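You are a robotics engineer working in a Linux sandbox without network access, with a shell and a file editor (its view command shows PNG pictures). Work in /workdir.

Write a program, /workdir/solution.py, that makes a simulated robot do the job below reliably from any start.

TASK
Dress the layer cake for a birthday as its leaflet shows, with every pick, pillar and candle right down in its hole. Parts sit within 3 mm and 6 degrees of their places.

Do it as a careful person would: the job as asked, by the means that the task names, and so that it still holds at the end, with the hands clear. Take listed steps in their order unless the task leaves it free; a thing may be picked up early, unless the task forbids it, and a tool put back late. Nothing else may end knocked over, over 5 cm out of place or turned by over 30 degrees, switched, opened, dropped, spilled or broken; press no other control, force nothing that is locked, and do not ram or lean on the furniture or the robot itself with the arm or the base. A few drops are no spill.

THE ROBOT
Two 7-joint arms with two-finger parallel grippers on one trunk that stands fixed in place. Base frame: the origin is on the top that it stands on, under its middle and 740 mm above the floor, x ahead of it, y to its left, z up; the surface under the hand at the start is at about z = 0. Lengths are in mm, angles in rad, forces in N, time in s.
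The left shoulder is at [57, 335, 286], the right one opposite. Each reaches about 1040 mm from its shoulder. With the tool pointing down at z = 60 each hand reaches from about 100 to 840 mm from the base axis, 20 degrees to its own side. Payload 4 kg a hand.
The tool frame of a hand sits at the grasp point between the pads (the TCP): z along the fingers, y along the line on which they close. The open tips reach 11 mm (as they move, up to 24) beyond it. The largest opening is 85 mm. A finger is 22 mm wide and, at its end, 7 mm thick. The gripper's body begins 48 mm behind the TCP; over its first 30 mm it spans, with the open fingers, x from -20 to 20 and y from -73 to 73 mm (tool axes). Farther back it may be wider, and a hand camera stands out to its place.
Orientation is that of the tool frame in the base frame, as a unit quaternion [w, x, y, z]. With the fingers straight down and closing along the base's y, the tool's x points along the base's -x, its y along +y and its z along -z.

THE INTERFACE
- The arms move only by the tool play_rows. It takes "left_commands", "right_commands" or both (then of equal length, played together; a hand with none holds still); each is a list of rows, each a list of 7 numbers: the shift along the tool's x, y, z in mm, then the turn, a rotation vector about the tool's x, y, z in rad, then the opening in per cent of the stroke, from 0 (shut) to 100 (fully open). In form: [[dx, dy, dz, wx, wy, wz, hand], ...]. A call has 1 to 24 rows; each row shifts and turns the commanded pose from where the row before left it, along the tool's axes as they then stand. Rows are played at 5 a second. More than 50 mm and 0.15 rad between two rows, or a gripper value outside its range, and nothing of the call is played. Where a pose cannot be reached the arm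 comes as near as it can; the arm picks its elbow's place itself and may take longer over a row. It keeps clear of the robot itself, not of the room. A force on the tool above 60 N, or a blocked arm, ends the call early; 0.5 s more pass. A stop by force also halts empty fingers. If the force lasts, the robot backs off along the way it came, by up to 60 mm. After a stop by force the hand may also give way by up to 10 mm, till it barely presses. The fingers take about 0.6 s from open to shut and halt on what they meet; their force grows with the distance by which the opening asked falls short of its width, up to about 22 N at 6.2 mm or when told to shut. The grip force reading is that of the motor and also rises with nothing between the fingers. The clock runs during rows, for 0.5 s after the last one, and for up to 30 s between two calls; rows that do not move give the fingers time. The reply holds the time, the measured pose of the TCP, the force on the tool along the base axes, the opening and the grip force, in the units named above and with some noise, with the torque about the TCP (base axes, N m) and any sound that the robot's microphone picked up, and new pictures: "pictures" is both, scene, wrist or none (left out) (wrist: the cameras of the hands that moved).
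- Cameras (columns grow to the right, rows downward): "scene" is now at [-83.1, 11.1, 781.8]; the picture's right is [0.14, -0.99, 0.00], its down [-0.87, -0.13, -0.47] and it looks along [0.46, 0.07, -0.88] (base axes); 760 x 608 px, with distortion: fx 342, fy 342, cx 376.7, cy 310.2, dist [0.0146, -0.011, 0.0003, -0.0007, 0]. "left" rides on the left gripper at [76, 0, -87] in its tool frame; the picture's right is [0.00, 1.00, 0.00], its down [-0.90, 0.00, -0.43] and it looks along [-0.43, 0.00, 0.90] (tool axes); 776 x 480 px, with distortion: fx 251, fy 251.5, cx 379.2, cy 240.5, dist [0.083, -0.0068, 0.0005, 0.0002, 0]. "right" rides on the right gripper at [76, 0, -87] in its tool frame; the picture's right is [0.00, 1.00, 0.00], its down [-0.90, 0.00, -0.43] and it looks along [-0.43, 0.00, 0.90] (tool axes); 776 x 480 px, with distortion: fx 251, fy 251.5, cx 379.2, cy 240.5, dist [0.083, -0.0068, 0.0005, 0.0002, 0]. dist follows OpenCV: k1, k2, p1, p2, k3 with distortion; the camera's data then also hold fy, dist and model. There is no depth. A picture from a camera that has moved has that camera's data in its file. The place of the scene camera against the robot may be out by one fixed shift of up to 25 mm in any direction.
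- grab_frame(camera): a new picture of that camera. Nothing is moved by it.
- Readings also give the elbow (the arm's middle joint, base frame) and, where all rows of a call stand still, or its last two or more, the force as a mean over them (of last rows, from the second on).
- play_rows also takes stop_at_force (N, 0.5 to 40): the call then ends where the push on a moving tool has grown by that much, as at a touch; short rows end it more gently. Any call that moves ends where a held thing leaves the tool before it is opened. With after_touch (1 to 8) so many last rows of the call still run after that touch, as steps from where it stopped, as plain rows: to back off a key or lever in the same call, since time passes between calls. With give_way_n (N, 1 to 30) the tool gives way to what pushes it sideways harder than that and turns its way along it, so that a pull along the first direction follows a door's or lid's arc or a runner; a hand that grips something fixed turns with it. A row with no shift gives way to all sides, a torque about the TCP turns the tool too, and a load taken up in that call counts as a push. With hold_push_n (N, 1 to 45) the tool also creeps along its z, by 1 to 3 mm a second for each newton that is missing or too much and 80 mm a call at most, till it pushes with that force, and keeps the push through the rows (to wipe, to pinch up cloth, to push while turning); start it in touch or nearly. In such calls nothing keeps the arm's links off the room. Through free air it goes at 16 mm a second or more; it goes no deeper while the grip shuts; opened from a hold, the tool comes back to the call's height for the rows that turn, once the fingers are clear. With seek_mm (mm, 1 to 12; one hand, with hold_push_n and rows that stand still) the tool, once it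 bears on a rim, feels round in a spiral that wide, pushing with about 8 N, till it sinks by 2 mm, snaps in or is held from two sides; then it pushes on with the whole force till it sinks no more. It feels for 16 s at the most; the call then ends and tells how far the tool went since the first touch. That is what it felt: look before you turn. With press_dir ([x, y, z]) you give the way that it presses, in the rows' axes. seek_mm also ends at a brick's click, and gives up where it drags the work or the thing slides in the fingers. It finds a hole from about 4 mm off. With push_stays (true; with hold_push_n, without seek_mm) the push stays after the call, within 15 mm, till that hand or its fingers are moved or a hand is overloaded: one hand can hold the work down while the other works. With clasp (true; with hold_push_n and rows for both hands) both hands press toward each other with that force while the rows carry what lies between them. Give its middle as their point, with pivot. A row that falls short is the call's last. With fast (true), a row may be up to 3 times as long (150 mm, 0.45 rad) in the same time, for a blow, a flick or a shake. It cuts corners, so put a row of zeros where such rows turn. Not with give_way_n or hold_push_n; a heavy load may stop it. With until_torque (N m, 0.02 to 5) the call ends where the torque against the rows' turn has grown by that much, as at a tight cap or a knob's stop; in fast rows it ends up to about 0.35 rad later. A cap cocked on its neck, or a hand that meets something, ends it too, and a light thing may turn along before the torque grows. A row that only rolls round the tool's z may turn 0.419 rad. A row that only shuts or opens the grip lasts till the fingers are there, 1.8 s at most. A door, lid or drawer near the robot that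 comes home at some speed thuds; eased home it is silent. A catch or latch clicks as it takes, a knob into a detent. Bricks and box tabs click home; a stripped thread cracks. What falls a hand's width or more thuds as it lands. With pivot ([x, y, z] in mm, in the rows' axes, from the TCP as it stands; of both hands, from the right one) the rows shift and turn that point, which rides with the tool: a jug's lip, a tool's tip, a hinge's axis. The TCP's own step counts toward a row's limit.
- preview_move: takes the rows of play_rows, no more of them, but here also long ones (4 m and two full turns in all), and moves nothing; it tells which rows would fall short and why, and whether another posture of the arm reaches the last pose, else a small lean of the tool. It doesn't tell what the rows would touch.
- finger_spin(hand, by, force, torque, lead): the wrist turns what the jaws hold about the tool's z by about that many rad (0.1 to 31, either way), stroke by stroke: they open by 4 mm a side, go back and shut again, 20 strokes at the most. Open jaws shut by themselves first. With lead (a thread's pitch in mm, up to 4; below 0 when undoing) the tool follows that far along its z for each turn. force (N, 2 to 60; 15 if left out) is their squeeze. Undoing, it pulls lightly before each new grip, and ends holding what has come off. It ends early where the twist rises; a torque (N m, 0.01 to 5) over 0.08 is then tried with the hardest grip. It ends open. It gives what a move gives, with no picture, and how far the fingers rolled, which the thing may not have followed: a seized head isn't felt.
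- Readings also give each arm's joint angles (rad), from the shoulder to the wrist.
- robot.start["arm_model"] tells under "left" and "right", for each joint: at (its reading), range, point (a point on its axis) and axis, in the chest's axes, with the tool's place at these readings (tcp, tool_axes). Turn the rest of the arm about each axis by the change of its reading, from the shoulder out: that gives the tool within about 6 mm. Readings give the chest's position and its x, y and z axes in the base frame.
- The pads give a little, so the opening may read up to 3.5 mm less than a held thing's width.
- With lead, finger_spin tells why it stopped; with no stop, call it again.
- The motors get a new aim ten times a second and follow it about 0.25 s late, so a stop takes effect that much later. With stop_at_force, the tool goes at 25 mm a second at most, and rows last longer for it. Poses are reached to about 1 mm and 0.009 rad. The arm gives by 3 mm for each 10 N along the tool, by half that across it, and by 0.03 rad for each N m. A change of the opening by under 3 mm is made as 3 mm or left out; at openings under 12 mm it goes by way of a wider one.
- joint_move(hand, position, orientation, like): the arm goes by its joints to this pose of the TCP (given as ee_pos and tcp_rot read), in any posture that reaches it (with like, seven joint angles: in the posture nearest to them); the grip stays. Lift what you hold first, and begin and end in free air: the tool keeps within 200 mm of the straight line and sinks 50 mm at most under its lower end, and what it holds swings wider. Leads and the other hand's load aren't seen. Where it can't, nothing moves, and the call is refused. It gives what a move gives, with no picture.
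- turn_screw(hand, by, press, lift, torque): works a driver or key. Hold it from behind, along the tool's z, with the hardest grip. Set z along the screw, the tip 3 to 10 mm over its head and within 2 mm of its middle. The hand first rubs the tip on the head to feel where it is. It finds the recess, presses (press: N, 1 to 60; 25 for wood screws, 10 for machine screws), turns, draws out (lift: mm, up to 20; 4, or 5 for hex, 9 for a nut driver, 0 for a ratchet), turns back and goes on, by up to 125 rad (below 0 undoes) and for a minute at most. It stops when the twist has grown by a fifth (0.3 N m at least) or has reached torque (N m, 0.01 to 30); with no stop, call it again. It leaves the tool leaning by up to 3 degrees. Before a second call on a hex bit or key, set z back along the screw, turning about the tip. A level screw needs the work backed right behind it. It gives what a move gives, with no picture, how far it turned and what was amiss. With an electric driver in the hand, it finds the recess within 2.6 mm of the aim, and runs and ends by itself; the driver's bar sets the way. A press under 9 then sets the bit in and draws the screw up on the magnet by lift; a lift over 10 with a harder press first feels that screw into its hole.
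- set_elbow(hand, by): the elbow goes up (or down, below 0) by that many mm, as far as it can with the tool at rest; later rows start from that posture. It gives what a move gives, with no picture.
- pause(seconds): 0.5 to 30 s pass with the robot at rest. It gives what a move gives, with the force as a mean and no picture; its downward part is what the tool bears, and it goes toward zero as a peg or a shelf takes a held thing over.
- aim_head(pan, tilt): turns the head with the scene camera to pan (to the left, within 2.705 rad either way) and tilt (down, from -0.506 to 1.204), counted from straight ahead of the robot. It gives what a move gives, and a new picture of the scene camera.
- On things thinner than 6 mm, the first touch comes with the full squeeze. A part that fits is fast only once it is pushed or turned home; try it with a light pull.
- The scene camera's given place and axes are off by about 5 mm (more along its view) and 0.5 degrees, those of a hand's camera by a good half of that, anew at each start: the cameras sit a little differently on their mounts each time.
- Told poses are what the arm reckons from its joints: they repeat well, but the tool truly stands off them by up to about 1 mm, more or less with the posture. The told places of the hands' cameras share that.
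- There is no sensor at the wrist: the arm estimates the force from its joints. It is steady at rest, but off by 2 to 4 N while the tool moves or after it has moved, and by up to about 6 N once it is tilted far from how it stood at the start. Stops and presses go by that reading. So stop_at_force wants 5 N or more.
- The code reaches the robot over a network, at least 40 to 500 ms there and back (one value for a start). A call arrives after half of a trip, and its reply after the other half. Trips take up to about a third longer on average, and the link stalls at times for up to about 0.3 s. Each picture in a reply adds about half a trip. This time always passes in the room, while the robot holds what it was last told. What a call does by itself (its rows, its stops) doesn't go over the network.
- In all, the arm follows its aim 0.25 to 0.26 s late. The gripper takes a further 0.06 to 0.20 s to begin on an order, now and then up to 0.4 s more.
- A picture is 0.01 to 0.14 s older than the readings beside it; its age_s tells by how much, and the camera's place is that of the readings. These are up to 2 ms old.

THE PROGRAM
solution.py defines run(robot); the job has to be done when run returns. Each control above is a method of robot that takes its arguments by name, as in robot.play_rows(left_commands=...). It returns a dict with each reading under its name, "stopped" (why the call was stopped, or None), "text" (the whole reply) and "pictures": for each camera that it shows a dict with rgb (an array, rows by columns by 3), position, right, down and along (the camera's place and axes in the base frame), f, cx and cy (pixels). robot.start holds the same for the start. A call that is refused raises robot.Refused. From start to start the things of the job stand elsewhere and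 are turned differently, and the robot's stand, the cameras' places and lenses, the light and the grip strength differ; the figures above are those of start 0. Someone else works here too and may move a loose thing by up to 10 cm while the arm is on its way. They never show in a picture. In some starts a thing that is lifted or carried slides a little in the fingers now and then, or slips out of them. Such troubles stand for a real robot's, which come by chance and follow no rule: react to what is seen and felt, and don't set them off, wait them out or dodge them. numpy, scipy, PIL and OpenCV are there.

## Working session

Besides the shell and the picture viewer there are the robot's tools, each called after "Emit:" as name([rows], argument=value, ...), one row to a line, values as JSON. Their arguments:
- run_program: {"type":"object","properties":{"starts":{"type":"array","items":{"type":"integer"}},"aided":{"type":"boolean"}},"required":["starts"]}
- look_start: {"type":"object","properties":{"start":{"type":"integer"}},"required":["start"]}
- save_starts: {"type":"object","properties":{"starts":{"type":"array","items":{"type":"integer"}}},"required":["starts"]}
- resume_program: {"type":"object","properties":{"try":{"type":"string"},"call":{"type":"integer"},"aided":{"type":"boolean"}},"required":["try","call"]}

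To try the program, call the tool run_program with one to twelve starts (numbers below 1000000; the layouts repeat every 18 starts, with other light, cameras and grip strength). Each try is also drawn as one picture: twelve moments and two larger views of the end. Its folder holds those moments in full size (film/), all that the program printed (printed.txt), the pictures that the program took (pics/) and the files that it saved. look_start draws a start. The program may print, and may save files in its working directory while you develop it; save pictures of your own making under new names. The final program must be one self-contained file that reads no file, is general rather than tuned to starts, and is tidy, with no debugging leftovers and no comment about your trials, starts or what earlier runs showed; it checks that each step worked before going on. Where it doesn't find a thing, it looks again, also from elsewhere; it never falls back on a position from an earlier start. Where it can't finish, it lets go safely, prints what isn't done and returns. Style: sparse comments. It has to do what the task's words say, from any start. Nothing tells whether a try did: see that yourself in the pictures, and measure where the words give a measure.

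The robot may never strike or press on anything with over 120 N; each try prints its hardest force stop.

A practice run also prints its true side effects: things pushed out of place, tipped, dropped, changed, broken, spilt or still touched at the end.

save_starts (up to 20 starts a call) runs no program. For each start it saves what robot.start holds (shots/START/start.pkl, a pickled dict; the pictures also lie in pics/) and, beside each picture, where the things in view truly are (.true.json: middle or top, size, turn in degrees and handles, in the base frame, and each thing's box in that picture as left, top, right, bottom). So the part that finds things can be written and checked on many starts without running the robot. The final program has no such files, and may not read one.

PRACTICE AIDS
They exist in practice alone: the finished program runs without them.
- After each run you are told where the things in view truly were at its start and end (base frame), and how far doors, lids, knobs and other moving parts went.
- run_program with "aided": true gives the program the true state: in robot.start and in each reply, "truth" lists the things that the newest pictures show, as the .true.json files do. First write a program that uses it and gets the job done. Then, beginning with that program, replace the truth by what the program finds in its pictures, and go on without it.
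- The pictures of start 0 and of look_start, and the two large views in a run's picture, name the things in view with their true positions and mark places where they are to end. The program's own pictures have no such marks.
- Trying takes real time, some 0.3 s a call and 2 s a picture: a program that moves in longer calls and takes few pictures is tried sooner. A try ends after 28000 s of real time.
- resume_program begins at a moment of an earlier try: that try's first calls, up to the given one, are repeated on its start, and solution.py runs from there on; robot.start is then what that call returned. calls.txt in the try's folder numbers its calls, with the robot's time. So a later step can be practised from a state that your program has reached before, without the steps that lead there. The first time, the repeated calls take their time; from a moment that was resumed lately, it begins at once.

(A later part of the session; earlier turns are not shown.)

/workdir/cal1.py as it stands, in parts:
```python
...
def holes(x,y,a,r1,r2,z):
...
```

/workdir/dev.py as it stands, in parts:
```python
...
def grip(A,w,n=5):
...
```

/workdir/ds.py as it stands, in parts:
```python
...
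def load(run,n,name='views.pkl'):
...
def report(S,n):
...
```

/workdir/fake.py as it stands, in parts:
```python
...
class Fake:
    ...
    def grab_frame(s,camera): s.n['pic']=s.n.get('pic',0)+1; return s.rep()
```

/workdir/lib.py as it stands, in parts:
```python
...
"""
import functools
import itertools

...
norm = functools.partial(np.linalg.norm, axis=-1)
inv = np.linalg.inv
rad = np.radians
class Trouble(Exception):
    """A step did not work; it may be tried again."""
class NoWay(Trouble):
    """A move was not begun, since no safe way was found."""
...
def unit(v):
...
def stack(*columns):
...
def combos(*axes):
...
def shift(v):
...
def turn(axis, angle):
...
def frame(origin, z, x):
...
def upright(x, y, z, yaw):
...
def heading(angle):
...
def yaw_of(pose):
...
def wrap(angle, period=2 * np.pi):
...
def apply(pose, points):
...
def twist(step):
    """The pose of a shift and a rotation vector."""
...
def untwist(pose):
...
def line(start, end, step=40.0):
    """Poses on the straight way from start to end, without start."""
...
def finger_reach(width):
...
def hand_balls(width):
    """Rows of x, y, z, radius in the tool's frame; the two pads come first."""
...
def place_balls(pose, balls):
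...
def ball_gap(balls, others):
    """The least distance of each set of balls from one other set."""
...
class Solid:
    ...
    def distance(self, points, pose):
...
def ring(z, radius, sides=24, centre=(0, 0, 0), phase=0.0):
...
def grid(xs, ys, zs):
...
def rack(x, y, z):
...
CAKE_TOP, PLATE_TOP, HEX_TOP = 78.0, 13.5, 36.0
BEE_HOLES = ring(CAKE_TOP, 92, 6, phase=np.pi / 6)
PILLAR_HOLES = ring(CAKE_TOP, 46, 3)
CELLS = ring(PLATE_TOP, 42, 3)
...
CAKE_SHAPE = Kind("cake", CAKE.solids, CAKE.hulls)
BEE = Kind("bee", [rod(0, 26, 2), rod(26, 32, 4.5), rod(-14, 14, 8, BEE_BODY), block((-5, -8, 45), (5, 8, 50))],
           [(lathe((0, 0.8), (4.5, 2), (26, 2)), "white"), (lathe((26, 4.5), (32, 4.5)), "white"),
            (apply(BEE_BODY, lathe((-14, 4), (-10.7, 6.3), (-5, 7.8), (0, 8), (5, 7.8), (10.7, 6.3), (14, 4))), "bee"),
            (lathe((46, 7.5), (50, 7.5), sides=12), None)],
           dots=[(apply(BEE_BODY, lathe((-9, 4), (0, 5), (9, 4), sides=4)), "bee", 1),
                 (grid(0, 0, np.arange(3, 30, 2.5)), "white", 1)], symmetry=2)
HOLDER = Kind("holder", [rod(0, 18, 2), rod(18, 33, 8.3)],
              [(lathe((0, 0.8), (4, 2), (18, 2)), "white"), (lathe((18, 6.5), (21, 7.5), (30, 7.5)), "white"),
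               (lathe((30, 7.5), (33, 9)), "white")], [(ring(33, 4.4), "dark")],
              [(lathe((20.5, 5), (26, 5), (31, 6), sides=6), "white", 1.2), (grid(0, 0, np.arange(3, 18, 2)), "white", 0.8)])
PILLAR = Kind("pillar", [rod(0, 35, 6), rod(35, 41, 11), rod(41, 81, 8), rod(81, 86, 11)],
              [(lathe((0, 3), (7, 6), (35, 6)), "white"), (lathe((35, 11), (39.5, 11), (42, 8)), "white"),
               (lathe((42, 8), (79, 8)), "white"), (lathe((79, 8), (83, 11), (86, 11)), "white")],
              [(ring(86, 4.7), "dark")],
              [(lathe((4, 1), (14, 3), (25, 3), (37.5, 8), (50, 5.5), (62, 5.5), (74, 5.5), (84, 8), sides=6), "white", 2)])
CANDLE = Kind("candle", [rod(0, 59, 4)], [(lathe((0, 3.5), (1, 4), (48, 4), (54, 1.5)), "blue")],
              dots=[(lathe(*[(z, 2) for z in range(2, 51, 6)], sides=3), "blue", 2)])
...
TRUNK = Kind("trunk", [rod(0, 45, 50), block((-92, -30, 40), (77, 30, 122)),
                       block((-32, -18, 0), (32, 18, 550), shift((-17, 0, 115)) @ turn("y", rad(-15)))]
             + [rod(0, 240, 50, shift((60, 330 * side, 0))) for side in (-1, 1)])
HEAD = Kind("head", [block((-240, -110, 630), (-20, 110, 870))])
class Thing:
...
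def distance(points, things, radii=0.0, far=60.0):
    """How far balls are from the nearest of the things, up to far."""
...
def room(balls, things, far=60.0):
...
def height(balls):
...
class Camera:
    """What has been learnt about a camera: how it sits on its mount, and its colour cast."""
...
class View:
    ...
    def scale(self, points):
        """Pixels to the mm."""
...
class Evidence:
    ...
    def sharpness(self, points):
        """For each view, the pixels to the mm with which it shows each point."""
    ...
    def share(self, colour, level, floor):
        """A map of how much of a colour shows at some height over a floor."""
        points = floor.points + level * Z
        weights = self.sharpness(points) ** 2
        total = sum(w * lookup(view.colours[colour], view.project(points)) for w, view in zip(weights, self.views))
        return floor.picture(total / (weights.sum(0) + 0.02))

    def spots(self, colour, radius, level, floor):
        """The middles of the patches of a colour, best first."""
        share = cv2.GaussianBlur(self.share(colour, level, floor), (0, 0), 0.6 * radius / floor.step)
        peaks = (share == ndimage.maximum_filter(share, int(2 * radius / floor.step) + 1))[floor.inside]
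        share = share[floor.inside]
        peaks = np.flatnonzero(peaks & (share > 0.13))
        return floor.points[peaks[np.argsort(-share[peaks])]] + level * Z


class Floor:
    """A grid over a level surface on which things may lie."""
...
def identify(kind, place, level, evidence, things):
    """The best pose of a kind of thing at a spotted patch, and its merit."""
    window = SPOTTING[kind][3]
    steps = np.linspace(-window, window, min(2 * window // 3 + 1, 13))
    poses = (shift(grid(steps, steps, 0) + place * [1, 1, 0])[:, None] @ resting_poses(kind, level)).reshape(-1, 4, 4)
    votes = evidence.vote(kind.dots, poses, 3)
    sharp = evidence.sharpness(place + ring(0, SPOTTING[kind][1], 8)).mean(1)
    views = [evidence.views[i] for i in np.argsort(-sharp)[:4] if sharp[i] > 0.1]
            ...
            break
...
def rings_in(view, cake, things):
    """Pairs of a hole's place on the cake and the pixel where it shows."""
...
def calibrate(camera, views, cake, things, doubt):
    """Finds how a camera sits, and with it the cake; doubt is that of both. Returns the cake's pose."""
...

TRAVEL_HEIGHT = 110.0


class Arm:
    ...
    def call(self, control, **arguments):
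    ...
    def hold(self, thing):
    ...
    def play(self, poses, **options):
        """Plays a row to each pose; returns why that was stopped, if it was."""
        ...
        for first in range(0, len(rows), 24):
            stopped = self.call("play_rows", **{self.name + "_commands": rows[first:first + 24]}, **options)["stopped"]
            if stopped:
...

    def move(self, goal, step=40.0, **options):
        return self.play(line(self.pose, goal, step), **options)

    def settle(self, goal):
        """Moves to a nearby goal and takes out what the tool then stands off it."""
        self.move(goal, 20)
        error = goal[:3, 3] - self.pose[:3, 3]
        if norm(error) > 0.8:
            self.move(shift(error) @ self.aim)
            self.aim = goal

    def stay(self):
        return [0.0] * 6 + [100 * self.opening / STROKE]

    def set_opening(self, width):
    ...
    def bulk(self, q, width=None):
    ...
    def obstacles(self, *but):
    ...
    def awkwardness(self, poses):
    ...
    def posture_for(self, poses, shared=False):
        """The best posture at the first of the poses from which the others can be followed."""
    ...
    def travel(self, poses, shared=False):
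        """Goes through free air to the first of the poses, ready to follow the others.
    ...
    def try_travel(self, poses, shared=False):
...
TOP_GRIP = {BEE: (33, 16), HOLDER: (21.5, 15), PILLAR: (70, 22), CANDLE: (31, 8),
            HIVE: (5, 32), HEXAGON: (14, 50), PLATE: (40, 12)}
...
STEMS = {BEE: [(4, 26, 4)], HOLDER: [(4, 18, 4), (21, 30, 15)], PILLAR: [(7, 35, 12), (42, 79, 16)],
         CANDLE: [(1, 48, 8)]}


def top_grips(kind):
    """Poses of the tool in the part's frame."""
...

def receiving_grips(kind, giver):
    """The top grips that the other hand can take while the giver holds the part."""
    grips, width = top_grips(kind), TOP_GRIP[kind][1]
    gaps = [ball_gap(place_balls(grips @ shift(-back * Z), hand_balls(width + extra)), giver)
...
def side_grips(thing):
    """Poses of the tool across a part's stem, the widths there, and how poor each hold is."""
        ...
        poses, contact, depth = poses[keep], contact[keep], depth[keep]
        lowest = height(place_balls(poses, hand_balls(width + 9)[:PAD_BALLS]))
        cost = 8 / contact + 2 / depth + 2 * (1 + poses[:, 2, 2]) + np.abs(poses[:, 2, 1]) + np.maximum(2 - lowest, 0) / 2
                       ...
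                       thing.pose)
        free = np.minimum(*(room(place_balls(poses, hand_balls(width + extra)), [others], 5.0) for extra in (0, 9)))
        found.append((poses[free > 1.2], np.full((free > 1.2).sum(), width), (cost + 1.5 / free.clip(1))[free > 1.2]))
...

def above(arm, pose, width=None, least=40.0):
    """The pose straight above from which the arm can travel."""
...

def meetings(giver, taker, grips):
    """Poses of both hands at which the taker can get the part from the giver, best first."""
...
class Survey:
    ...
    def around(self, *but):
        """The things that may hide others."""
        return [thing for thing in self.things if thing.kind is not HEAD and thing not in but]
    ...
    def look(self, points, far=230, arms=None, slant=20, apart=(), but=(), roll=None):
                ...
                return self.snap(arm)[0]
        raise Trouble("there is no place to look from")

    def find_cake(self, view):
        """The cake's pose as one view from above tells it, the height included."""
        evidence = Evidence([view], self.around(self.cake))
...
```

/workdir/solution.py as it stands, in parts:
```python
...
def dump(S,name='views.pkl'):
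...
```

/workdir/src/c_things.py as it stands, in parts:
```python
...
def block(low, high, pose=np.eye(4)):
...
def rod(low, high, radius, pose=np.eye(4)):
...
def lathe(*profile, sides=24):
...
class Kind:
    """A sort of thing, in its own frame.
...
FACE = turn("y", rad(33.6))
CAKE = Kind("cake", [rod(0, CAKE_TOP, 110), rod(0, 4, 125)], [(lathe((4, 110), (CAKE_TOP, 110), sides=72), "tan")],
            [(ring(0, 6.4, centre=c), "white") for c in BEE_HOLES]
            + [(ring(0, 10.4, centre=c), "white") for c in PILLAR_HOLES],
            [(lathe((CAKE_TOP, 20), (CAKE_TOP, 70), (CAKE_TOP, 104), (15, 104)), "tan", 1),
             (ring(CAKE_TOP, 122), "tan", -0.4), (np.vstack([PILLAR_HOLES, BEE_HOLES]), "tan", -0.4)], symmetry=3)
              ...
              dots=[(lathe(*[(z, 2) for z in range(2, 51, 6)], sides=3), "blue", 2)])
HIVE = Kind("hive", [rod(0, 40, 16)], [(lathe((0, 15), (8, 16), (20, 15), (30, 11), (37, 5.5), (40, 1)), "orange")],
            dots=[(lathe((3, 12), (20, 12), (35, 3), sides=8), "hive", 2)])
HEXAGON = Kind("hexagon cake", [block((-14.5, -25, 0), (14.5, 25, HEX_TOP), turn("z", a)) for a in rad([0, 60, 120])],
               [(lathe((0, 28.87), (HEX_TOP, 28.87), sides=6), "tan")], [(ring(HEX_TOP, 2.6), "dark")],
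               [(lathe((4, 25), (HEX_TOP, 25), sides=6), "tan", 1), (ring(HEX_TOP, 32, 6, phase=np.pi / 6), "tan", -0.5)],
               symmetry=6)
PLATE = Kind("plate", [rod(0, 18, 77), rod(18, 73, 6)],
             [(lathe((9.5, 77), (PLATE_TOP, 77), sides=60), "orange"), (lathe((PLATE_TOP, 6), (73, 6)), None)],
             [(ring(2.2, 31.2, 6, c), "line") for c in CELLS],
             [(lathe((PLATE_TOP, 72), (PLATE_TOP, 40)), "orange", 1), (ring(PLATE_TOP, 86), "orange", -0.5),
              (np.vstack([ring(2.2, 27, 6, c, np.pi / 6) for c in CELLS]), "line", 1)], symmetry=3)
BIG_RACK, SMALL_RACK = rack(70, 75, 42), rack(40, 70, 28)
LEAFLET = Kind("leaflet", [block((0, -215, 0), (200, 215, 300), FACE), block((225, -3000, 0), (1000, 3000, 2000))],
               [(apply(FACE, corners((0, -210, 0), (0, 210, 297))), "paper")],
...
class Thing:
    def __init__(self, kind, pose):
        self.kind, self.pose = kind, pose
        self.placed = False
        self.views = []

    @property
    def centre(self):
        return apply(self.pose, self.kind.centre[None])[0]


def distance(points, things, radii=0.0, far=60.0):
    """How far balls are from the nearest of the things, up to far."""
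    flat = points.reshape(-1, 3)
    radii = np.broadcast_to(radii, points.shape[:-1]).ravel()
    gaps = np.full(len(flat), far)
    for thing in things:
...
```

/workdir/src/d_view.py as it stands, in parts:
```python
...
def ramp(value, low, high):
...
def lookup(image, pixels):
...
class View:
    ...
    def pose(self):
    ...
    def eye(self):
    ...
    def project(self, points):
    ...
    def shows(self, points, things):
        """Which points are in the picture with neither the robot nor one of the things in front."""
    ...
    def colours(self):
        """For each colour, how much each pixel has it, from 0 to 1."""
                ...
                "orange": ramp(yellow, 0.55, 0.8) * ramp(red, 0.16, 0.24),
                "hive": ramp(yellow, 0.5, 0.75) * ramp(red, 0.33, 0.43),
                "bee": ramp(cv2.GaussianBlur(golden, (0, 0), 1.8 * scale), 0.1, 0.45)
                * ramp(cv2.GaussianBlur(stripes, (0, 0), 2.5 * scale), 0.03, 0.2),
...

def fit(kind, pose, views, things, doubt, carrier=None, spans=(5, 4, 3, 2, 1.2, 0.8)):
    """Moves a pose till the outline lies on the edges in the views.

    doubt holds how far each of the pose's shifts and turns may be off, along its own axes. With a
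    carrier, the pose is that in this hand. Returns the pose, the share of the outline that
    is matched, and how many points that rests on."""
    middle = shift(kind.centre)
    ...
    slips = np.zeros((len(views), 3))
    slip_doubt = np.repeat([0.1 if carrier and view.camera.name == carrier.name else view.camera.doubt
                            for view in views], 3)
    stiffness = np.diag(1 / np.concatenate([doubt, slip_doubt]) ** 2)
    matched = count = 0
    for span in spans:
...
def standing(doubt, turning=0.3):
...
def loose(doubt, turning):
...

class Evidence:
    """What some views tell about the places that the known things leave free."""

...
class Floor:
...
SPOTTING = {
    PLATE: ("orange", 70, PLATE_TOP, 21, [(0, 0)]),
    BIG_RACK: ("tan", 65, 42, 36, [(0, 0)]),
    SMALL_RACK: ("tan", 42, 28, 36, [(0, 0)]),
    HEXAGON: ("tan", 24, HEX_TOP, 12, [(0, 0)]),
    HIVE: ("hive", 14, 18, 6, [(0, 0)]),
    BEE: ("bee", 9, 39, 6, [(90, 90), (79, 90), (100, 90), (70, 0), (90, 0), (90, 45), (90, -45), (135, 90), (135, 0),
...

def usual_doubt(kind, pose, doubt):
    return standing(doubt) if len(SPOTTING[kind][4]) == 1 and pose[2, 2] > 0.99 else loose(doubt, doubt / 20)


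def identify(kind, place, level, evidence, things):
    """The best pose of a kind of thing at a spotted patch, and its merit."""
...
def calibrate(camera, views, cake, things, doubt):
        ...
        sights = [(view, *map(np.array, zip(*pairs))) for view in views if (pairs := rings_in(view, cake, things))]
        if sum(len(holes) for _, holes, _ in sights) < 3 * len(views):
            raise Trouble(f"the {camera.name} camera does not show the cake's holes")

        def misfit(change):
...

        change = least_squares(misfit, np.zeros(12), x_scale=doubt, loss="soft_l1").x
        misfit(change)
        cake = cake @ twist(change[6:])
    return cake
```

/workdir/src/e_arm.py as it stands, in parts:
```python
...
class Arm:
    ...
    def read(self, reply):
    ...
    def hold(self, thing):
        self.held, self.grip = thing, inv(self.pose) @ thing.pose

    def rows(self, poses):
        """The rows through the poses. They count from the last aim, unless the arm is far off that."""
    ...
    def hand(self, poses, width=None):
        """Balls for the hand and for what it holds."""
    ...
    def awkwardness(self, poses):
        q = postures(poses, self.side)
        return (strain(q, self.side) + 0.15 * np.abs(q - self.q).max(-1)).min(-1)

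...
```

View /workdir/v/a.png

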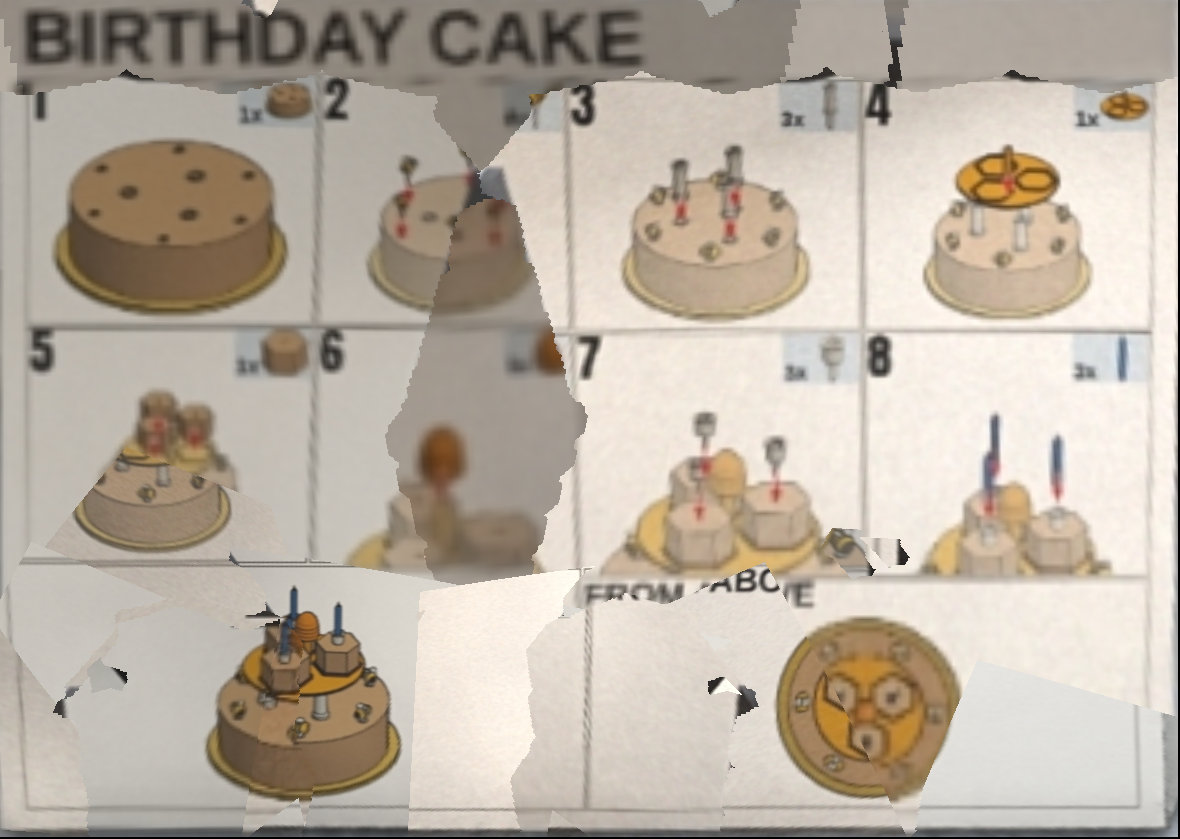

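```bash
cd /workdir && grep -v believed runs/009_start0/printed.txt | cut -c1-120 | sed -n 1,64p; grep -n -i -E "hex|48|44" runs/007_start0/printed.txt runs/008_start0/printed.txt | cut -c1-200 | head -30
```

```text
bee 294 0.09608721733093262
right
 grip [10.  -0.  18.9  1. ] [-1. -0.  0.] [-0. -0. -1.] 1.4202073660017616 29.45863348302825 2 0.19558405876159668
   err right [ 0.   0.5 -1.1  3.9  0.8 -1.6] F [-1.8  0.3 -0.4] w 12.8
   err right [ 0.4 -0.2  1.4 -3.  -1.4 -1.1] F [-0.5 -0.3  0.4] w 12.8
   err right [-0.2  0.1  0.7  7.2 -2.2 -1.1] F [-2.2  0.  -0.3] w 12.8
None
   err right [-0.4 -0.6 -0.2 -3.6 -3.3 -1.1] F [-1.2  0.5 -1.1] w 12.8
   err right [ 0.1  0.1 -0.6 -5.5 -2.7 -1.1] F [-0.5  0.8  1.6] w 3.8
 meet [430.7  66.2 230. ] [-0.3  1.  -0.1] [ 0.2 -0.  -1. ] 15.11472749710083
   err right [-0.6 -0.5  0.2 -8.5  1.3  3.2] F [-0.3  1.   2.4] w 3.8
   err left [-0.5 -0.3  0.5  6.3 -2.8 -8.8] F [0.2 0.1 0.1] w 33.6
   err left [ 0.1 -0.5 -0.2 -5.8  3.9  4.5] F [-0.1  0.3 -0.8] w 33.6
   err left [ 0.2 -0.4  0.8 -6.1  5.8  4.4] F [ 0.4  0.4 -0.6] w 15.7
   err right [-0.4 -0.5 -0.2 -8.5  1.3  3.2] F [-0.4  1.   2.2] w 3.8
   err left [ 0.3 -0.5  0.8 -6.1  5.8  4.4] F [ 0.3  0.3 -0.7] w 15.7
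   err left [0.2 0.1 0.1 0.8 3.  4.8] F [0.5 1.1 0.4] w 15.7
  d 24 None   err left [-0.5  0.5 -0.9 -1.2 -6.9 -5.2] F [-0.5 -0.5  0.2] w 15.7
  d 20 None   err left [-0.8 -0.6  0.3 -1.2  3.1 -5.2] F [-0.5  1.2 -0.3] w 15.7
  d 14 None   err left [ 0.1  0.6 -0.2 -1.2  1.1  2.8] F [ 0.9 -0.1  0.7] w 15.7
  d 4 None   err left [ 0.1 -0.6  0.3 -1.2  1.1  2.8] F [ 0.9 -0.1 -0.1] w 15.7
  d 1 None   err left [0.2 0.6 0.3 0.8 1.1 2.8] F [ 0.7 -0.3  0.5] w 15.7
  d 0 None   err left [ 0.3 -0.3 -0.8 -1.2 -6.9 -5.2] F [-0.6  0.6 -0.1] w 15.7
  d -1 None   err left [-0.3 -0.6 -0.1 -1.2  1.1  0.8] F [-1.6 -0.3  2.4] w 15.7
 time 62.1 73.93093085289001
bee 294 0.09286689758300781
left
 grip [-2.   0.  21.9  1. ] [ 1. -0.  0.] [ 0.1 -0.3 -0.9] 4.4248189215763025 4.031073146595379 2 0.16948199272155762
   err left [-0.2 -1.   0.5 -2.7 -3.9 -5.1] F [0.4 0.2 0.8] w 12.8
   err left [-1.1  0.7  1.4 -3.9  1.2 -0.2] F [-0.7  0.4  0.4] w 12.8
   err left [ 0.3 -0.2 -0.6  1.9 -5.5 -3. ] F [0.3 1.  1.5] w 12.8
None
   err left [-0.4  0.   0.6 -1.3 -0.5 -0.1] F [0.3 0.8 1.4] w 12.8
   err left [-0.3  0.   0.5 -1.3 -0.5 -0.1] F [0.2 0.8 1.6] w 3.5
 meet [361.4  46.7 218.4] [-0.3 -0.7 -0.7] [-0.5  0.7 -0.5] 16.459339141845703
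   err left [-0.2  0.7  0.2  0.8 -3.   4.8] F [ 0.3  0.4 -0.6] w 3.5
   err right [-0.3  0.2  1.1  4.9 -4.8 -5.5] F [-0.9  4.2  0.7] w 33.9
   err right [ 0.  -0.5  1.1 -2.6  0.6 -6.4] F [-1.   0.7  1.2] w 33.9
   err right [ 0.2  0.   0.8 -3.   2.  -4.4] F [-1.4  0.3  1.9] w 15.7
   err left [-0.3  0.2 -0.1  0.8 -3.   4.8] F [ 0.3  0.4 -1. ] w 3.5
   err right [ 0.2  0.   0.8 -3.   2.  -4.4] F [-1.5  0.5  2.1] w 15.7
   err right [ 0.7 -0.1  0.5 -5.   2.   4.4] F [-2.1 -0.2  0.5] w 15.7
  d 24 None   err right [-0.4  0.7  0.2  1.  -2.   4.4] F [-1.7  0.8  0.9] w 15.7
  d 20 None   err right [ 0.2 -0.1 -0.6 -5.   2.  -3.6] F [-0.6  1.4 -0.2] w 15.7
  d 14 None   err right [ 0.2 -0.3 -0.1  5.1  0.  -3.6] F [-1.9  0.1  0.7] w 15.7
  d 4 None   err right [ 0.2 -0.5 -0.3  5.   0.   4.4] F [-0.9  0.5 -0.2] w 15.7
  d 1 None   err right [-0.   0.2 -0.3 -3.   0.   4.4] F [-1.8  1.3  0.6] w 15.7
  d 0 None   err right [-0.   0.2  0.1 -2.9  0.  -3.6] F [-0.1  0.  -0.2] w 15.7
  d -1 None   err right [ 0.1 -0.1 -0.5 -2.9  0.  -3.6] F [-1.   0.3  0.4] w 15.7
 time 123.3 74.45067405700684
pillar 1936 0.3148763179779053
right
 grip [-17.    0.   16.5   1. ] [ 1. -0.  0.] [-0. -0. -1.] 1.3085301644717804 13.311067514755813 24 0.7106318473815918
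   err right [ 0.8 -1.2  0.6 -0.1 -1.8  1.8] F [-0.8  0.8 -0.8] w 20.8
   err right [-0.3  0.3 -1.5  2.6 -0.9 -0.8] F [-0.7  0.4  2.9] w 20.8
   err right [ 0.  -0.3 -0.3 -0.1 -1.8 -0.8] F [-1.2  1.6 -0.5] w 20.8
None
   err right [ 0.3 -0.1  0.4 -0.1 -1.8 -0.8] F [-3.2  1.  -0.9] w 20.8
   err right [ 0.4 -0.1  0.3 -0.1 -1.8 -0.8] F [-3.1  1.2 -0.4] w 12.2
 meet [434.2 -40.5 218.9] [ 0.5 -0.1 -0.9] [-0.3 -0.9 -0. ] 16.287514686584473
   err right [ 0.2 -0.4  0.6  0.8  0.1 -3.5] F [1.4 0.1 0.1] w 11.5
   err left [ 0.5  0.5 -0.2  4.2 -3.6  1.1] F [0.3 2.9 1.2] w 40.0
   err left [ 0.3  0.5 -0.7  0.1 -3.6 -6.8] F [-0.6  3.4  1.2] w 40.0
   err left [-0.   0.4 -0.7 -1.6  0.8 -8. ] F [-1.3  2.8  1.2] w 18.2
runs/007_start0/printed.txt:3:left jm [560 385 200] err [ 0.3 -0.1 -0.1] [ 0.004 -0.002 -0.002] q [-0.668, 0.787, -1.054, 1.445, 0.689, 1.307, 2.705] None 4.3
runs/007_start0/printed.txt:4:   dq 0.44 dt 4.3 like [-0.68  0.75 -1.04  1.47  0.66  1.3   2.72]
runs/007_start0/printed.txt:5:left go [560. 385. 200.] err [ 0.3 -0.1 -0.1] [ 0.002 -0.002 -0.002] w 34.9 f [ 0.6 -0.1 -0.1] q [-0.668, 0.787, -1.054, 1.445, 0.691, 1.306, 2.704] None
runs/007_start0/printed.txt:10:left go [560 385 260] err [ 0.  -0.3 -0.5] [ 0.002 -0.002 -0.002] w 12.2 f [-0.3 -0.2 -2. ] q [-0.658, 0.719, -1.066, 1.33, 0.62, 1.44, 2.768] None
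runs/007_start0/printed.txt:11:left jm [380 160 330] err [-0.1 -0.2 -0.3] [0.004 0.002 0.   ] q [-0.482, 0.401, -1.365, 1.618, 0.393, 1.445, 2.224] None 14.6
runs/008_start0/printed.txt:1:right jm [ 400 -300  300] err [-0.3 -0.3  0. ] [-0.004  0.002  0.   ] q [-0.97, 0.412, -1.449, 1.752, 0.415, 1.354, 2.58] None 2.2
runs/008_start0/printed.txt:3:left jm [560 385 200] err [0.2 0.8 0. ] [ 0.004 -0.002  0.004] q [-0.67, 0.787, -1.054, 1.443, 0.689, 1.307, 2.712] None 4.3
runs/008_start0/printed.txt:5:left go [560. 385. 200.] err [0.3 0.  0.4] [ 0.002 -0.004  0.004] w 34.9 f [0.4 0.7 0. ] q [-0.668, 0.785, -1.054, 1.445, 0.689, 1.306, 2.71] None
runs/008_start0/printed.txt:10:left go [560 385 260] err [-0.4 -0.6  0. ] [ 0.002 -0.002  0.004] w 12.2 f [-0.1  0.  -2.5] q [-0.667, 0.726, -1.089, 1.332, 0.634, 1.445, 2.763] None
runs/008_start0/printed.txt:11:left jm [380 160 330] err [-0.9 -0.2 -0.4] [ 0.002  0.002 -0.002] q [-0.483, 0.403, -1.372, 1.62, 0.396, 1.447, 2.218] None 14.7
runs/008_start0/printed.txt:17:right jm [ 400 -300  300] err [0.2 0.4 0.4] [ 0.002  0.004 -0.002] q [-0.958, 0.414, -1.443, 1.747, 0.421, 1.361, 2.576] None 34.0
runs/008_start0/printed.txt:19:left jm [560 385 200] err [ 0.1  0.5 -0.3] [-0.002  0.002  0.002] q [-0.667, 0.791, -1.059, 1.442, 0.698, 1.314, 2.704] None 36.2
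runs/008_start0/printed.txt:26:left jm [380 200 300] err [ 0.2  0.  -0.5] [-0.002 -0.004  0.   ] q [-0.648, 0.41, -1.422, 1.744, 0.419, 1.353, 2.285] None 44.6
runs/008_start0/printed.txt:27:   dq 0.47 dt 2.1 like [-0.71  0.38 -1.48  1.77  0.38  1.35  2.29]
runs/008_start0/printed.txt:38:right jm [380 -30 310] err [-0.2  0.2  0.2] [0. 0. 0.] q [0.105, 0.506, -1.049, 1.442, 0.438, 1.443, 1.988] None 63.4
runs/008_start0/printed.txt:39:   dq 0.38 dt 1.8 like [ 0.08  0.47 -1.06  1.47  0.41  1.44  2.  ]
runs/008_start0/printed.txt:42:left go [460 220 290] err [ 0.  -0.2  0.1] [0.003 0.006 0.   ] w 35.2 f [1.  3.2 2. ] q [-0.873, 0.944, -0.634, 1.852, -0.927, 1.377, 0.935] None
runs/008_start0/printed.txt:43:right jm [ 427 -166  200] err [ 0.  -0.2  0. ] [0.002 0.    0.   ] q [-0.274, 0.548, -1.028, 1.791, 0.524, 1.107, 2.206] None 73.6
runs/008_start0/printed.txt:48:[([244.0, -297.0, 8.0], 180.0, 90), ([435.0, -117.0, 36.0], -100.0, 0), ([409.0, -283.0, 8.0], -93.0, 90), ([427.0, -166.0, 36.0], -103.0, 0), ([202.0, -346.0, 8.0], 116
runs/008_start0/printed.txt:58:right jm [380 -30 310] err [ 0.  -0.1  0.5] [ 0.002 -0.004  0.002] q [0.112, 0.499, -1.035, 1.442, 0.431, 1.44, 1.991] None 92.0
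runs/008_start0/printed.txt:59:   dq 0.42 dt 1.8 like [ 0.08  0.47 -1.06  1.47  0.41  1.44  2.  ]
runs/008_start0/printed.txt:61:left go [456 -10 225] err [-0.5  0.   0.4] [-0.002  0.002 -0.001] w 35.2 f [0.5 3.2 1.4] q [-0.442, 1.332, -0.777, 1.957, -1.363, 1.025, 1.466] None
runs/008_start0/printed.txt:68:[([244.0, -297.0, 8.0], 180.0, 90), ([435.0, -117.0, 36.0], -100.0, 0), ([409.0, -283.0, 8.0], -93.0, 90), ([427.0, -166.0, 36.0], -103.0, 0), ([202.0, -346.0, 8.0], 116
runs/008_start0/printed.txt:74:right go [ 262. -119.  150.] err [-0.2  0.2 -0.1] [-0.    -0.004  0.003] w 70.1 f [-1.7  0.9 -1.4] q [-0.11, 0.489, -1.223, 2.197, 0.623, 0.866, 1.422] None
runs/008_start0/printed.txt:93:right go [ 262. -119.   36.] err [0.2 0.6 0. ] [-0.    -0.002  0.001] w 48.3 f [-2.4  0.3  1.7] q [0.25, 0.686, -0.77, 2.334, 1.065, 0.529, 1.037] None
runs/008_start0/printed.txt:94:   grip 48 -> 48.3 1.2
runs/008_start0/printed.txt:96:right go [ 262 -119   56] err [ 0.1 -0.1  0. ] [-0.    -0.002  0.001] w 48.0 f [-0.5 -0.3 -1.5] q [0.188, 0.644, -0.852, 2.321, 0.967, 0.585, 1.124] None
runs/008_start0/printed.txt:98:right go [ 262 -119   36] err [ 0.1 -0.1  0.1] [ 0.002 -0.     0.001] w 48.3 f [ 0.1 -0.9  0.8] q [0.248, 0.686, -0.768, 2.334, 1.061, 0.529, 1.044] None
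runs/008_start0/printed.txt:102:   grip 44 -> 45.1 1.2
runs/008_start0/printed.txt:104:right go [ 262 -119   56] err [ 0.3 -0.1  0.3] [-0.002 -0.002  0.   ] w 45.1 f [-0.8  0.5 -1.3] q [0.188, 0.644, -0.85, 2.32, 0.963, 0.585, 1.127] None
```

```bash
cd /workdir && df -h . | tail -1; du -sh runs; ls runs/010_start1 runs/010_start1/pics | head -20; python - <<'E'
import re
def sub(f,a,b,n=1):
    s=open(f).read(); assert a in s,(f,a); open(f,'w').write(s.replace(a,b) if n==0 else s.replace(a,b,n))
c='src/c_things.py'
sub(c,'''HIVE = Kind("hive", [rod(0, 40, 16)], [(lathe((0, 15), (8, 16), (20, 15), (30, 11), (37, 5.5), (40, 1)), "orange")],
            dots=[(lathe((3, 12), (20, 12), (35, 3), sides=8), "hive", 2)])''',
'''HIVE = Kind("hive", [rod(0, 40, 16)], [(lathe((0, 16), (12, 16), (22, 14.8), (30, 12), (37, 6.5), (40, 1)), "orange")],
            dots=[(lathe((3, 15), (20, 14), (35, 7), sides=8), "orange", 2)])''')
sub(c,'''LEAFLET = Kind("leaflet", [block((0, -215, 0), (200, 215, 300), FACE), block((225, -3000, 0), (1000, 3000, 2000))],''',
'''WALL = block((225, -3000, 0), (1000, 3000, 2000))
NEXT_PLACE = [block((-600, 575, 0), (225, 3000, 40)), block((-600, 660, 0), (225, 3000, 280))]
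LEAFLET = Kind("leaflet", [block((0, -215, 0), (200, 215, 300), FACE), WALL, *NEXT_PLACE],''')
sub(c,'''        self.placed = False
        self.views = []

    @property
    def centre(self):
        return apply(self.pose, self.kind.centre[None])[0]
''','''        self.placed = False
        self.views, self.riders = [], []

    @property
    def centre(self):
        return apply(self.pose, self.kind.centre[None])[0]

    def move_to(self, pose):
        """Takes the things that are mounted on it along."""
        for rider in self.riders:
            rider.move_to(pose @ inv(self.pose) @ rider.pose)
        self.pose = pose
''')
d='src/d_view.py'
sub(d,'''                "hive": ramp(yellow, 0.5, 0.75) * ramp(red, 0.33, 0.43),
''','')
sub(d,'HIVE: ("hive", 14, 18, 6, [(0, 0)]),','HIVE: ("orange", 14, 18, 6, [(0, 0), (95, 0)]),')
sub(d,'''def fit(kind, pose, views, things, doubt, carrier=None, spans=(5, 4, 3, 2, 1.2, 0.8)):
    """Moves a pose till the outline lies on the edges in the views.

    doubt holds how far each of the pose's shifts and turns may be off, along its own axes. With a
    carrier, the pose is that in this hand. Returns the pose, the share of the outline that
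    is matched, and how many points that rests on."""''',
'''def fit(kind, pose, views, things, doubt, carrier=None, exact=1, spans=(5, 4, 3, 2, 1.2, 0.8)):
    """Moves a pose till the outline lies on the edges in the views.

    doubt holds how far each of the pose's shifts and turns may be off. With a carrier, the pose is
    that in this hand. The first views, as many as exact says, count as true; the others may slip.
    Returns the pose, the share of the outline that is matched, and how many points that rests on."""''')
sub(d,'''    slip_doubt = np.repeat([0.1 if carrier and view.camera.name == carrier.name else view.camera.doubt
                            for view in views], 3)
    stiffness = np.diag(1 / np.concatenate([doubt, slip_doubt]) ** 2)
''','''    slip_doubt = np.repeat([0.1 if i < exact else view.camera.doubt for i, view in enumerate(views)], 3)
    stiffness = np.diag(1 / np.concatenate([doubt, slip_doubt]) ** 2)
    axes = np.kron(np.eye(2), pose[:3, :3])
    stiffness[:6, :6] = axes.T @ stiffness[:6, :6] @ axes
''')
sub(d,'''class Evidence:
''','''def agreement(kind, pose, view, things):
    """How well the colours in a view speak for a pose, from -1 to 1, and the share that it shows."""
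    vote = shown = 0
    for points, colour, weight in kind.dots:
        points = apply(pose, points)
        seen = view.shows(points, things)
        vote += weight * (seen * (2 * lookup(view.colours[colour], view.project(points)) - 1)).mean()
        shown += abs(weight) * seen.mean()
    return vote / (shown + 0.05), shown / sum(abs(weight) for _, _, weight in kind.dots)


class Evidence:
''')
sub(d,'''def usual_doubt(kind, pose, doubt):
    return standing(doubt) if len(SPOTTING[kind][4]) == 1 and pose[2, 2] > 0.99 else loose(doubt, doubt / 20)
''','''def usual_doubt(kind, pose, doubt):
    if kind in (CAKE, BIG_RACK, SMALL_RACK, PLATE, HEXAGON, HIVE) and pose[2, 2] > 0.99:
        return standing(doubt)
    return np.array([doubt, doubt, doubt / 3] + [doubt / 20] * 3)
''')
sub(d,'''        if sum(len(holes) for _, holes, _ in sights) < 3 * len(views):
            raise Trouble(f"the {camera.name} camera does not show the cake's holes")
''','''        if sum(len(holes) for _, holes, _ in sights) < 3 * len(views):
            raise Trouble(f"the {camera.name} camera does not show the cake's holes")
''')
sub(d,'''        change = least_squares(misfit, np.zeros(12), x_scale=doubt, loss="soft_l1").x
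        misfit(change)
''','''        change = least_squares(misfit, np.zeros(12), x_scale=doubt, loss="soft_l1").x
        if np.percentile(np.abs(misfit(change)[:-12]), 85) > 5:
            raise Trouble(f"the pictures of the {camera.name} camera don't agree")
''')
e='src/e_arm.py'
sub(e,'''        self.held, self.grip = thing, inv(self.pose) @ thing.pose
''','''        self.held, self.grip = thing, inv(self.pose) @ thing.pose
        self.grip[1, 3] -= apply(self.grip, thing.kind.centre[None])[0, 1]
''')
sub(e,"0.15 * np.abs(q - self.q).max(-1)).min(-1)","0.35 * np.abs(q - self.q).max(-1)).min(-1)")
E
grep -n "gripper_width\|mean" runs/009_start0/calls.txt | head -3; python - <<'E'
import pickle
L=pickle.load(open('/workdir/runs/008_start0/log.pkl','rb')); print(L[6][3]['text'][:900]); print(L[6][4]['text'][:300])
E
```

```text
/dev/vda        252G  2.1G   80G   3% /
550M	runs
runs/010_start1:
calls.txt
film
film.png
pics
printed.txt
solution.py
views.pkl

runs/010_start1/pics:
000_left.json
000_left.png
000_right.json
000_right.png
000_scene.json
000_scene.png
002_left.json
002_left.png
005_left.json
005_left.png
time: 93.8
left_ee_pos: [455.6, -9.7, 270.6]
left_tcp_rot: [0.707, 0.707, -0.001, 0.001]
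left_ft_force: [0.7, 2.5, 2.7]
left_ft_torque: [0.68, 0.05, 0.36]
left_gripper_width: 35.2
left_grip_force: 0.0
left_joint angles: [-0.461, 1.038, -0.812, 2.016, -1.403, 0.913, 1.264]
left_elbow: [379.1, 497.0, 503.0]
right_ee_pos: [379.9, -30.0, 309.8]
right_tcp_rot: [0.002, 0.001, 1.0, 0.0]
right_ft_force: [-0.4, 1.2, -0.7]
right_ft_torque: [0.01, 0.01, 0.0]
right_gripper_width: 31.7
right_grip_force: 21.0
right_joint angles: [0.112, 0.499, -1.035, 1.443, 0.431, 1.438, 1.993]
right_elbow: [256.0, -317.1, 658.0]
left joints allow a turn about the tool's z of: [4.189, -4.363]
chest position: [0.1, -0.2, 285.7]
chest axes: [[1.0, 0.0, 0.0], [0.0, 1.0, 0.0], [0.0, 0.0, 1.0]]
head pan, tilt: [0.145, 1.082]
time: 92.0
left_ee_pos: [460.2, 219.5, 290.3]
left_tcp_rot: [0.707, 0.707, 0.001, 0.001]
left_ft_force: [1.2, 3.3, 1.9]
left_ft_torque: [0.5, -0.13, 0.16]
left_gripper_width: 35.2
left_grip_force: 0.1
left_joint angles: [-0.873, 0.946, -0.634, 1.852, -0.927, 1.377, 0.935]
left_elbow: [272.9, 594.2, 
```

```bash
cd /workdir && python - <<'E'
def sub(f,a,b):
    s=open(f).read(); assert a in s,(f,a); open(f,'w').write(s.replace(a,b,1))
e='src/e_arm.py'
sub(e,'''    def stay(self):
''','''    def above(self, pose, width=None, least=0.0):
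        """The pose straight above from which the arm can travel."""
        return shift(Z * max(TRAVEL_HEIGHT + 10 - height(self.hand(pose, width)), least)) @ pose

    def rise(self):
        """Goes straight up till the hand is in free air."""
        poses = shift(np.arange(0, 200, 10.0)[:, None] * Z) @ self.above(self.pose)
        goal = poses[np.argmax(room(self.hand(poses), self.obstacles()) > 22)]
        if goal[2, 3] > self.pose[2, 3] + 1:
            self.move(goal, 20)

    def feel(self, goal, heights):
        """Steps down through some heights over the goal; returns that at which the hand is borne."""
        unloaded = []
        for level in heights:
            stopped = self.play((shift(level * Z) @ goal)[None])
            if stopped or len(unloaded) > 1 and self.force[2] > np.median(unloaded) + TOUCH_FORCE:
                note("   felt", level, np.round(unloaded, 1), self.force, untwist(inv(self.aim) @ self.pose)[:3], stopped)  #dev
                return level
            unloaded.append(self.force[2])
        note("   free", np.round(unloaded, 1), self.force, untwist(inv(self.aim) @ self.pose)[:3])  #dev
        return None

    def stay(self):
''')
sub(e,'TRAVEL_HEIGHT = 110.0\n','TRAVEL_HEIGHT = 110.0\nTOUCH_FORCE = 3.0\n')
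sub(e,'''    def move(self, goal, step=40.0, **options):
        return self.play(line(self.pose, goal, step), **options)

    def settle(self, goal):
        """Moves to a nearby goal and takes out what the tool then stands off it."""
        self.move(goal, 20)
        error = goal[:3, 3] - self.pose[:3, 3]
        if norm(error) > 0.8:
            self.move(shift(error) @ self.aim)
            self.aim = goal
''','''    def move(self, goal, step=40.0, **options):
        stopped = self.play(line(self.pose, goal, step), **options)
        if stopped or norm(self.pose[:3, 3] - goal[:3, 3]) > 5:
            raise Trouble(f"the {self.name} arm did not get there: {stopped}")
''')
f='src/f_plan.py'
s=open(f).read()
i=s.index('def above('); j=s.index('def meetings(')
s=s[:i]+s[j:]
i=s.index('def top_grips('); j=s.index('def receiving_grips(')
s=s[:i]+'''def top_grips(kind, tilts=(0,)):
    """Poses of the tool in the part's frame, and how poor each hold is."""
    level, width = TOP_GRIP[kind]
    count = kind.symmetry if kind in (BEE, HEXAGON) else 24
    roll, tilt = combos(np.arange(count) * 2 * np.pi / count, rad(tilts))
    inset = 4 + 8 * np.abs(np.sin(tilt))
    return (turn("z", roll) @ shift(Z * (level + inset + 3 * np.abs(tilt))[:, None]) @ turn("y", np.pi + tilt)
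            @ shift(Z * (inset - finger_reach(width))[:, None])), 5 * np.abs(tilt)


'''+s[j:]
s=s.replace("grips, width = top_grips(kind), TOP_GRIP[kind][1]","grips, width = top_grips(kind)[0], TOP_GRIP[kind][1]")
i=s.index('def meetings(')
s=s[:i]+'''def all_grips(thing):
    """Poses of the tool on a part, the widths there, how poor each hold is, and which are from the top."""
    poses, costs = top_grips(thing.kind, np.arange(-60, 61, 15))
    poses = thing.pose @ poses
    found = [(poses, np.full(len(poses), TOP_GRIP[thing.kind][1]), costs, np.ones(len(poses), bool))]
    if thing.kind in STEMS:
        poses, widths, costs = side_grips(thing)
        found.append((poses, widths, costs + 3, np.zeros(len(poses), bool)))
    poses, widths, costs, tops = map(np.concatenate, zip(*found))
    keep = poses[:, 2, 2] < -0.45
    return poses[keep], widths[keep], costs[keep], tops[keep]


def lane(poses, width, things):
    """The clearance of the hand on its way down to each of the poses, and in closing there."""
    opened = place_balls(poses, hand_balls(width + PLAY))
    gaps = [room(place_balls(poses, hand_balls(width)), things, 15.0), height(opened) + 1]
    return np.min(gaps + [room(opened + [0, 0, up, 0], things, 15.0) for up in (0, 25, 70)], 0)


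def placings(arm, grip, thing, seat):
    """The ways, best first, on which an arm that has this grip can lower a part onto its seat."""
    count = thing.kind.symmetry or 24
    poses = seat @ turn("z", np.arange(count) * 2 * np.pi / count) @ inv(grip)
    things = arm.obstacles(thing)
    gaps = lane(poses, TOP_GRIP[thing.kind][1], things)
    mouth = seat[:3, 3] + DEPTH[thing.kind] * Z
    eyes = (poses @ CAMERA_IN_HAND)[:, None, :3, 3]
    hidden = distance(mouth + unit(eyes - mouth) * np.arange(15, 100, 8.0)[:, None], things).min(1) < 6
    costs = arm.awkwardness(poses) + 8 / gaps.clip(0.1) + 2 * hidden
    for pose in poses[np.argsort(costs)[:(costs < 50).sum()]]:
        yield np.array([shift((DEPTH[thing.kind] + 60) * Z) @ pose, pose])


def meetings(giver, taker, grips, cake):
    """Poses of both hands at which the taker can get the part from the giver, best first."""
    count = 8000
    parts = twist(np.c_[giver.random.uniform((200, -220, 170), (480, 220, 330), (count, 3)),
                        Rotation.random(count, giver.random).as_rotvec()])
    gives, takes = parts @ inv(giver.grip), parts @ grips[giver.random.integers(len(grips), size=count)]
    keep = ((gives[:, 2, 2] < 0.1) & (takes[:, 2, 2] < 0.1) & ((takes[:, 1, 2] - gives[:, 1, 2]) * giver.side > 0.8)
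            & (distance(parts[:, :3, 3], giver.obstacles(), far=80.0) > 70))
    parts, gives, takes = parts[keep], gives[keep], takes[keep]
    cost = (giver.awkwardness(gives) + taker.awkwardness(takes) + parts[:, 2, 3] / 200
            + ramp(norm(parts[:, :2, 3] - cake.pose[:2, 3]), 160, 110))
    return [(gives[i], takes[i]) for i in np.argsort(cost)[:60]]


'''
s=s.replace('''         CANDLE: [(1, 48, 8)]}
''','''         CANDLE: [(1, 48, 8)], HIVE: [(2, 22, 32)]}
# How far each part goes into what bears it.
DEPTH = {BEE: 26, PILLAR: 35, PLATE: 9.5, HEXAGON: 4.5, HIVE: 22, HOLDER: 18, CANDLE: 10}
# How much wider than a part the fingers open.
PLAY = 9
CAMERA_IN_HAND = frame(np.array([76.4, 0, -86.7]), (-0.4305, 0, 0.9025), Y)
''').replace("hand_balls(width + 9)","hand_balls(width + PLAY)").replace("for extra in (0, 9)))","for extra in (0, PLAY)))")
open(f,'w').write(s)
E
cat > src/g_survey.py <<'E'
# ---------------------------------------------------------------- knowing the table

COUNTS = {PLATE: 1, BIG_RACK: 1, SMALL_RACK: 1, HEXAGON: 3, HIVE: 1, BEE: 6, PILLAR: 3, HOLDER: 3, CANDLE: 3}
RACK_SEATS = {PILLAR: (BIG_RACK, grid((-52, 52), (-55, 0, 55), 7)),
              CANDLE: (SMALL_RACK, grid((-24, 24), (-50, 0, 50), 6))}
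SURFACES = {CAKE: CAKE_TOP, PLATE: PLATE_TOP, BIG_RACK: 42, SMALL_RACK: 28}


class Survey:
    def __init__(self, robot):
        self.robot = robot
        self.things = [Thing(TRUNK, np.eye(4)), Thing(HEAD, np.eye(4))]
        self.arms = [Arm(robot, name, self.things) for name in ("left", "right")]
        self.arms[0].other, self.arms[1].other = self.arms[::-1]
        self.cameras = {name: Camera(name) for name in ("scene", "left", "right")}
        self.views = [View(camera, robot.start["pictures"][name], self.arms) for name, camera in self.cameras.items()]
        self.cake = self.leaflet = self.table = self.hint = None
        self.refuted = []

    def all(self, kind):
        return [thing for thing in self.things if thing.kind is kind]

    def around(self, *but):
        """The things that may hide others."""
        return [thing for thing in self.things if thing.kind is not HEAD and thing not in but]

    def add(self, kind, pose):
        self.things.append(Thing(kind, pose))
        return self.things[-1]

    def snap(self, *arms):
        reply = arms[0].call("play_rows", pictures="wrist", **{arm.name + "_commands": [arm.stay()] for arm in arms})
        views = [View(self.cameras[arm.name], reply["pictures"][arm.name], self.arms) for arm in arms]
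        self.views += views
        record(self, views, reply)  #dev
        return views

    def overview(self):
        picture = self.robot.grab_frame(camera="scene")["pictures"]["scene"]
        self.views.append(View(self.cameras["scene"], picture, self.arms))
        record(self, self.views[-1:], {})  #dev
        return self.views[-1]

    def aim_camera(self, points, far, slant, arms=None, apart=(), but=(), roll=None):
        """Brings a free hand's camera to aim at the first point and show as many as may be of the others.

        It looks from about slant degrees off the vertical, and from elsewhere than the views in apart."""
        busy = [arm.bulk(arm.q) for arm in self.arms if arm.held]
        target = points[0]
        lean, bearing, reach = combos(rad(np.arange(4, 75, 13)), rad(np.arange(0, 360, 30)), far * np.array([1, 1.2, 1.45]))
        back = heading(bearing) * np.sin(lean)[:, None] + Z * np.cos(lean)[:, None]
        eyes = target + back * reach[:, None]
        probes = points[:, None] + unit(eyes[:, None] - points)[:, :, None] * np.geomspace(4, 200, 18)[:, None]
        seen = (distance(probes, self.around(*but), far=3.0) > 1).all(-1)
        for balls in busy:
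            seen &= ball_gap(np.insert(probes, 3, 0, -1), balls) > 0
        cost = 1.5 * np.abs(lean - rad(slant)) + 3 * (reach / far - 1) + 3 * ~seen[:, 0]
        for view in apart:
            cost += 4 * np.maximum((1.0 if busy else 0.6) - norm(back - unit(view.eye - target)), 0)
        rolls = rad(np.arange(0, 360, 30))
        cameras = frame(eyes[:, None], -back[:, None], heading(rolls)) @ turn("x", -0.36)
        x, y, z = np.moveaxis(apply(inv(cameras), points), -1, 0)
        cost = cost[:, None] + 5 - 5 * ((np.abs(x) < 1.1 * z) & (np.abs(y + 0.35 * z) < 0.45 * z) & seen[:, None]).mean(-1)
        if roll is not None:
            cost = cost + 2 * np.abs(wrap(rolls - roll))
        order = np.argsort(cost.ravel())[:1500]
        poses, cost = (cameras @ inv(CAMERA_IN_HAND)).reshape(-1, 4, 4)[order], cost.ravel()[order]
        options = []
        for arm in arms or [arm for arm in self.arms if not arm.held]:
            hand = arm.hand(poses)[:, ::3]
            free = (height(hand) > TRAVEL_HEIGHT - 10) & (room(hand, arm.obstacles()) > 20)
            for balls in busy:
                free[free] = ball_gap(hand[free], np.vstack([balls[::2] + [0, 0, up, 0] for up in (-50, 0, 50, 100)])) > 30
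            totals = cost[free] + 0.6 * arm.awkwardness(poses[free])
            options += [(total, arm, pose) for total, pose in zip(totals, poses[free]) if total < 25]
        for _, arm, pose in sorted(options, key=lambda option: option[0])[:50]:
            if arm.try_travel(pose[None], bool(busy)):
                return arm
        raise NoWay("there is no place to look from")

    def look(self, points, far=200, slant=20, **options):
        return self.snap(self.aim_camera(points, far, slant, **options))[0]

    def find_cake(self, view):
        """The cake's pose as one view from above tells it, the height included."""
        things = [thing for thing in self.around() if thing.kind in (TRUNK, LEAFLET)]
        poses = upright(*combos(np.arange(100, 650, 10.0), np.arange(-450, 450, 10.0), 0, 0))
        pose = poses[Evidence([view], things).vote(CAKE.dots[:2], poses).argmax()]
        doubt = np.array([20, 20, 20, 0.002, 0.002, 0.3])
        pose = fit(CAKE_SHAPE, pose, [view], things, doubt, spans=(12, 8, 6, 4, 3))[0]
        fits = [fit(CAKE, pose @ turn("z", yaw), [view], things, doubt / 4) for yaw in rad(np.arange(0, 120, 5.0))]
        return max(fits, key=lambda found: found[1] + len(rings_in(view, found[0], [])) / 9 * (found[1] > 0.45))[0]

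    def find_leaflet(self, views):
        things = self.around(self.leaflet)
        yaw, ahead, aside = combos(rad(np.arange(-84, 85, 4.0)), np.arange(120, 420, 10.0), np.arange(-300, 301, 12.0))
        poses = shift(self.cake.pose[:3, 3]) @ turn("z", yaw) @ shift(stack(ahead, aside, 0))
        pose = poses[Evidence(views, things).vote(LEAFLET.dots, poses, 3).argmax()]
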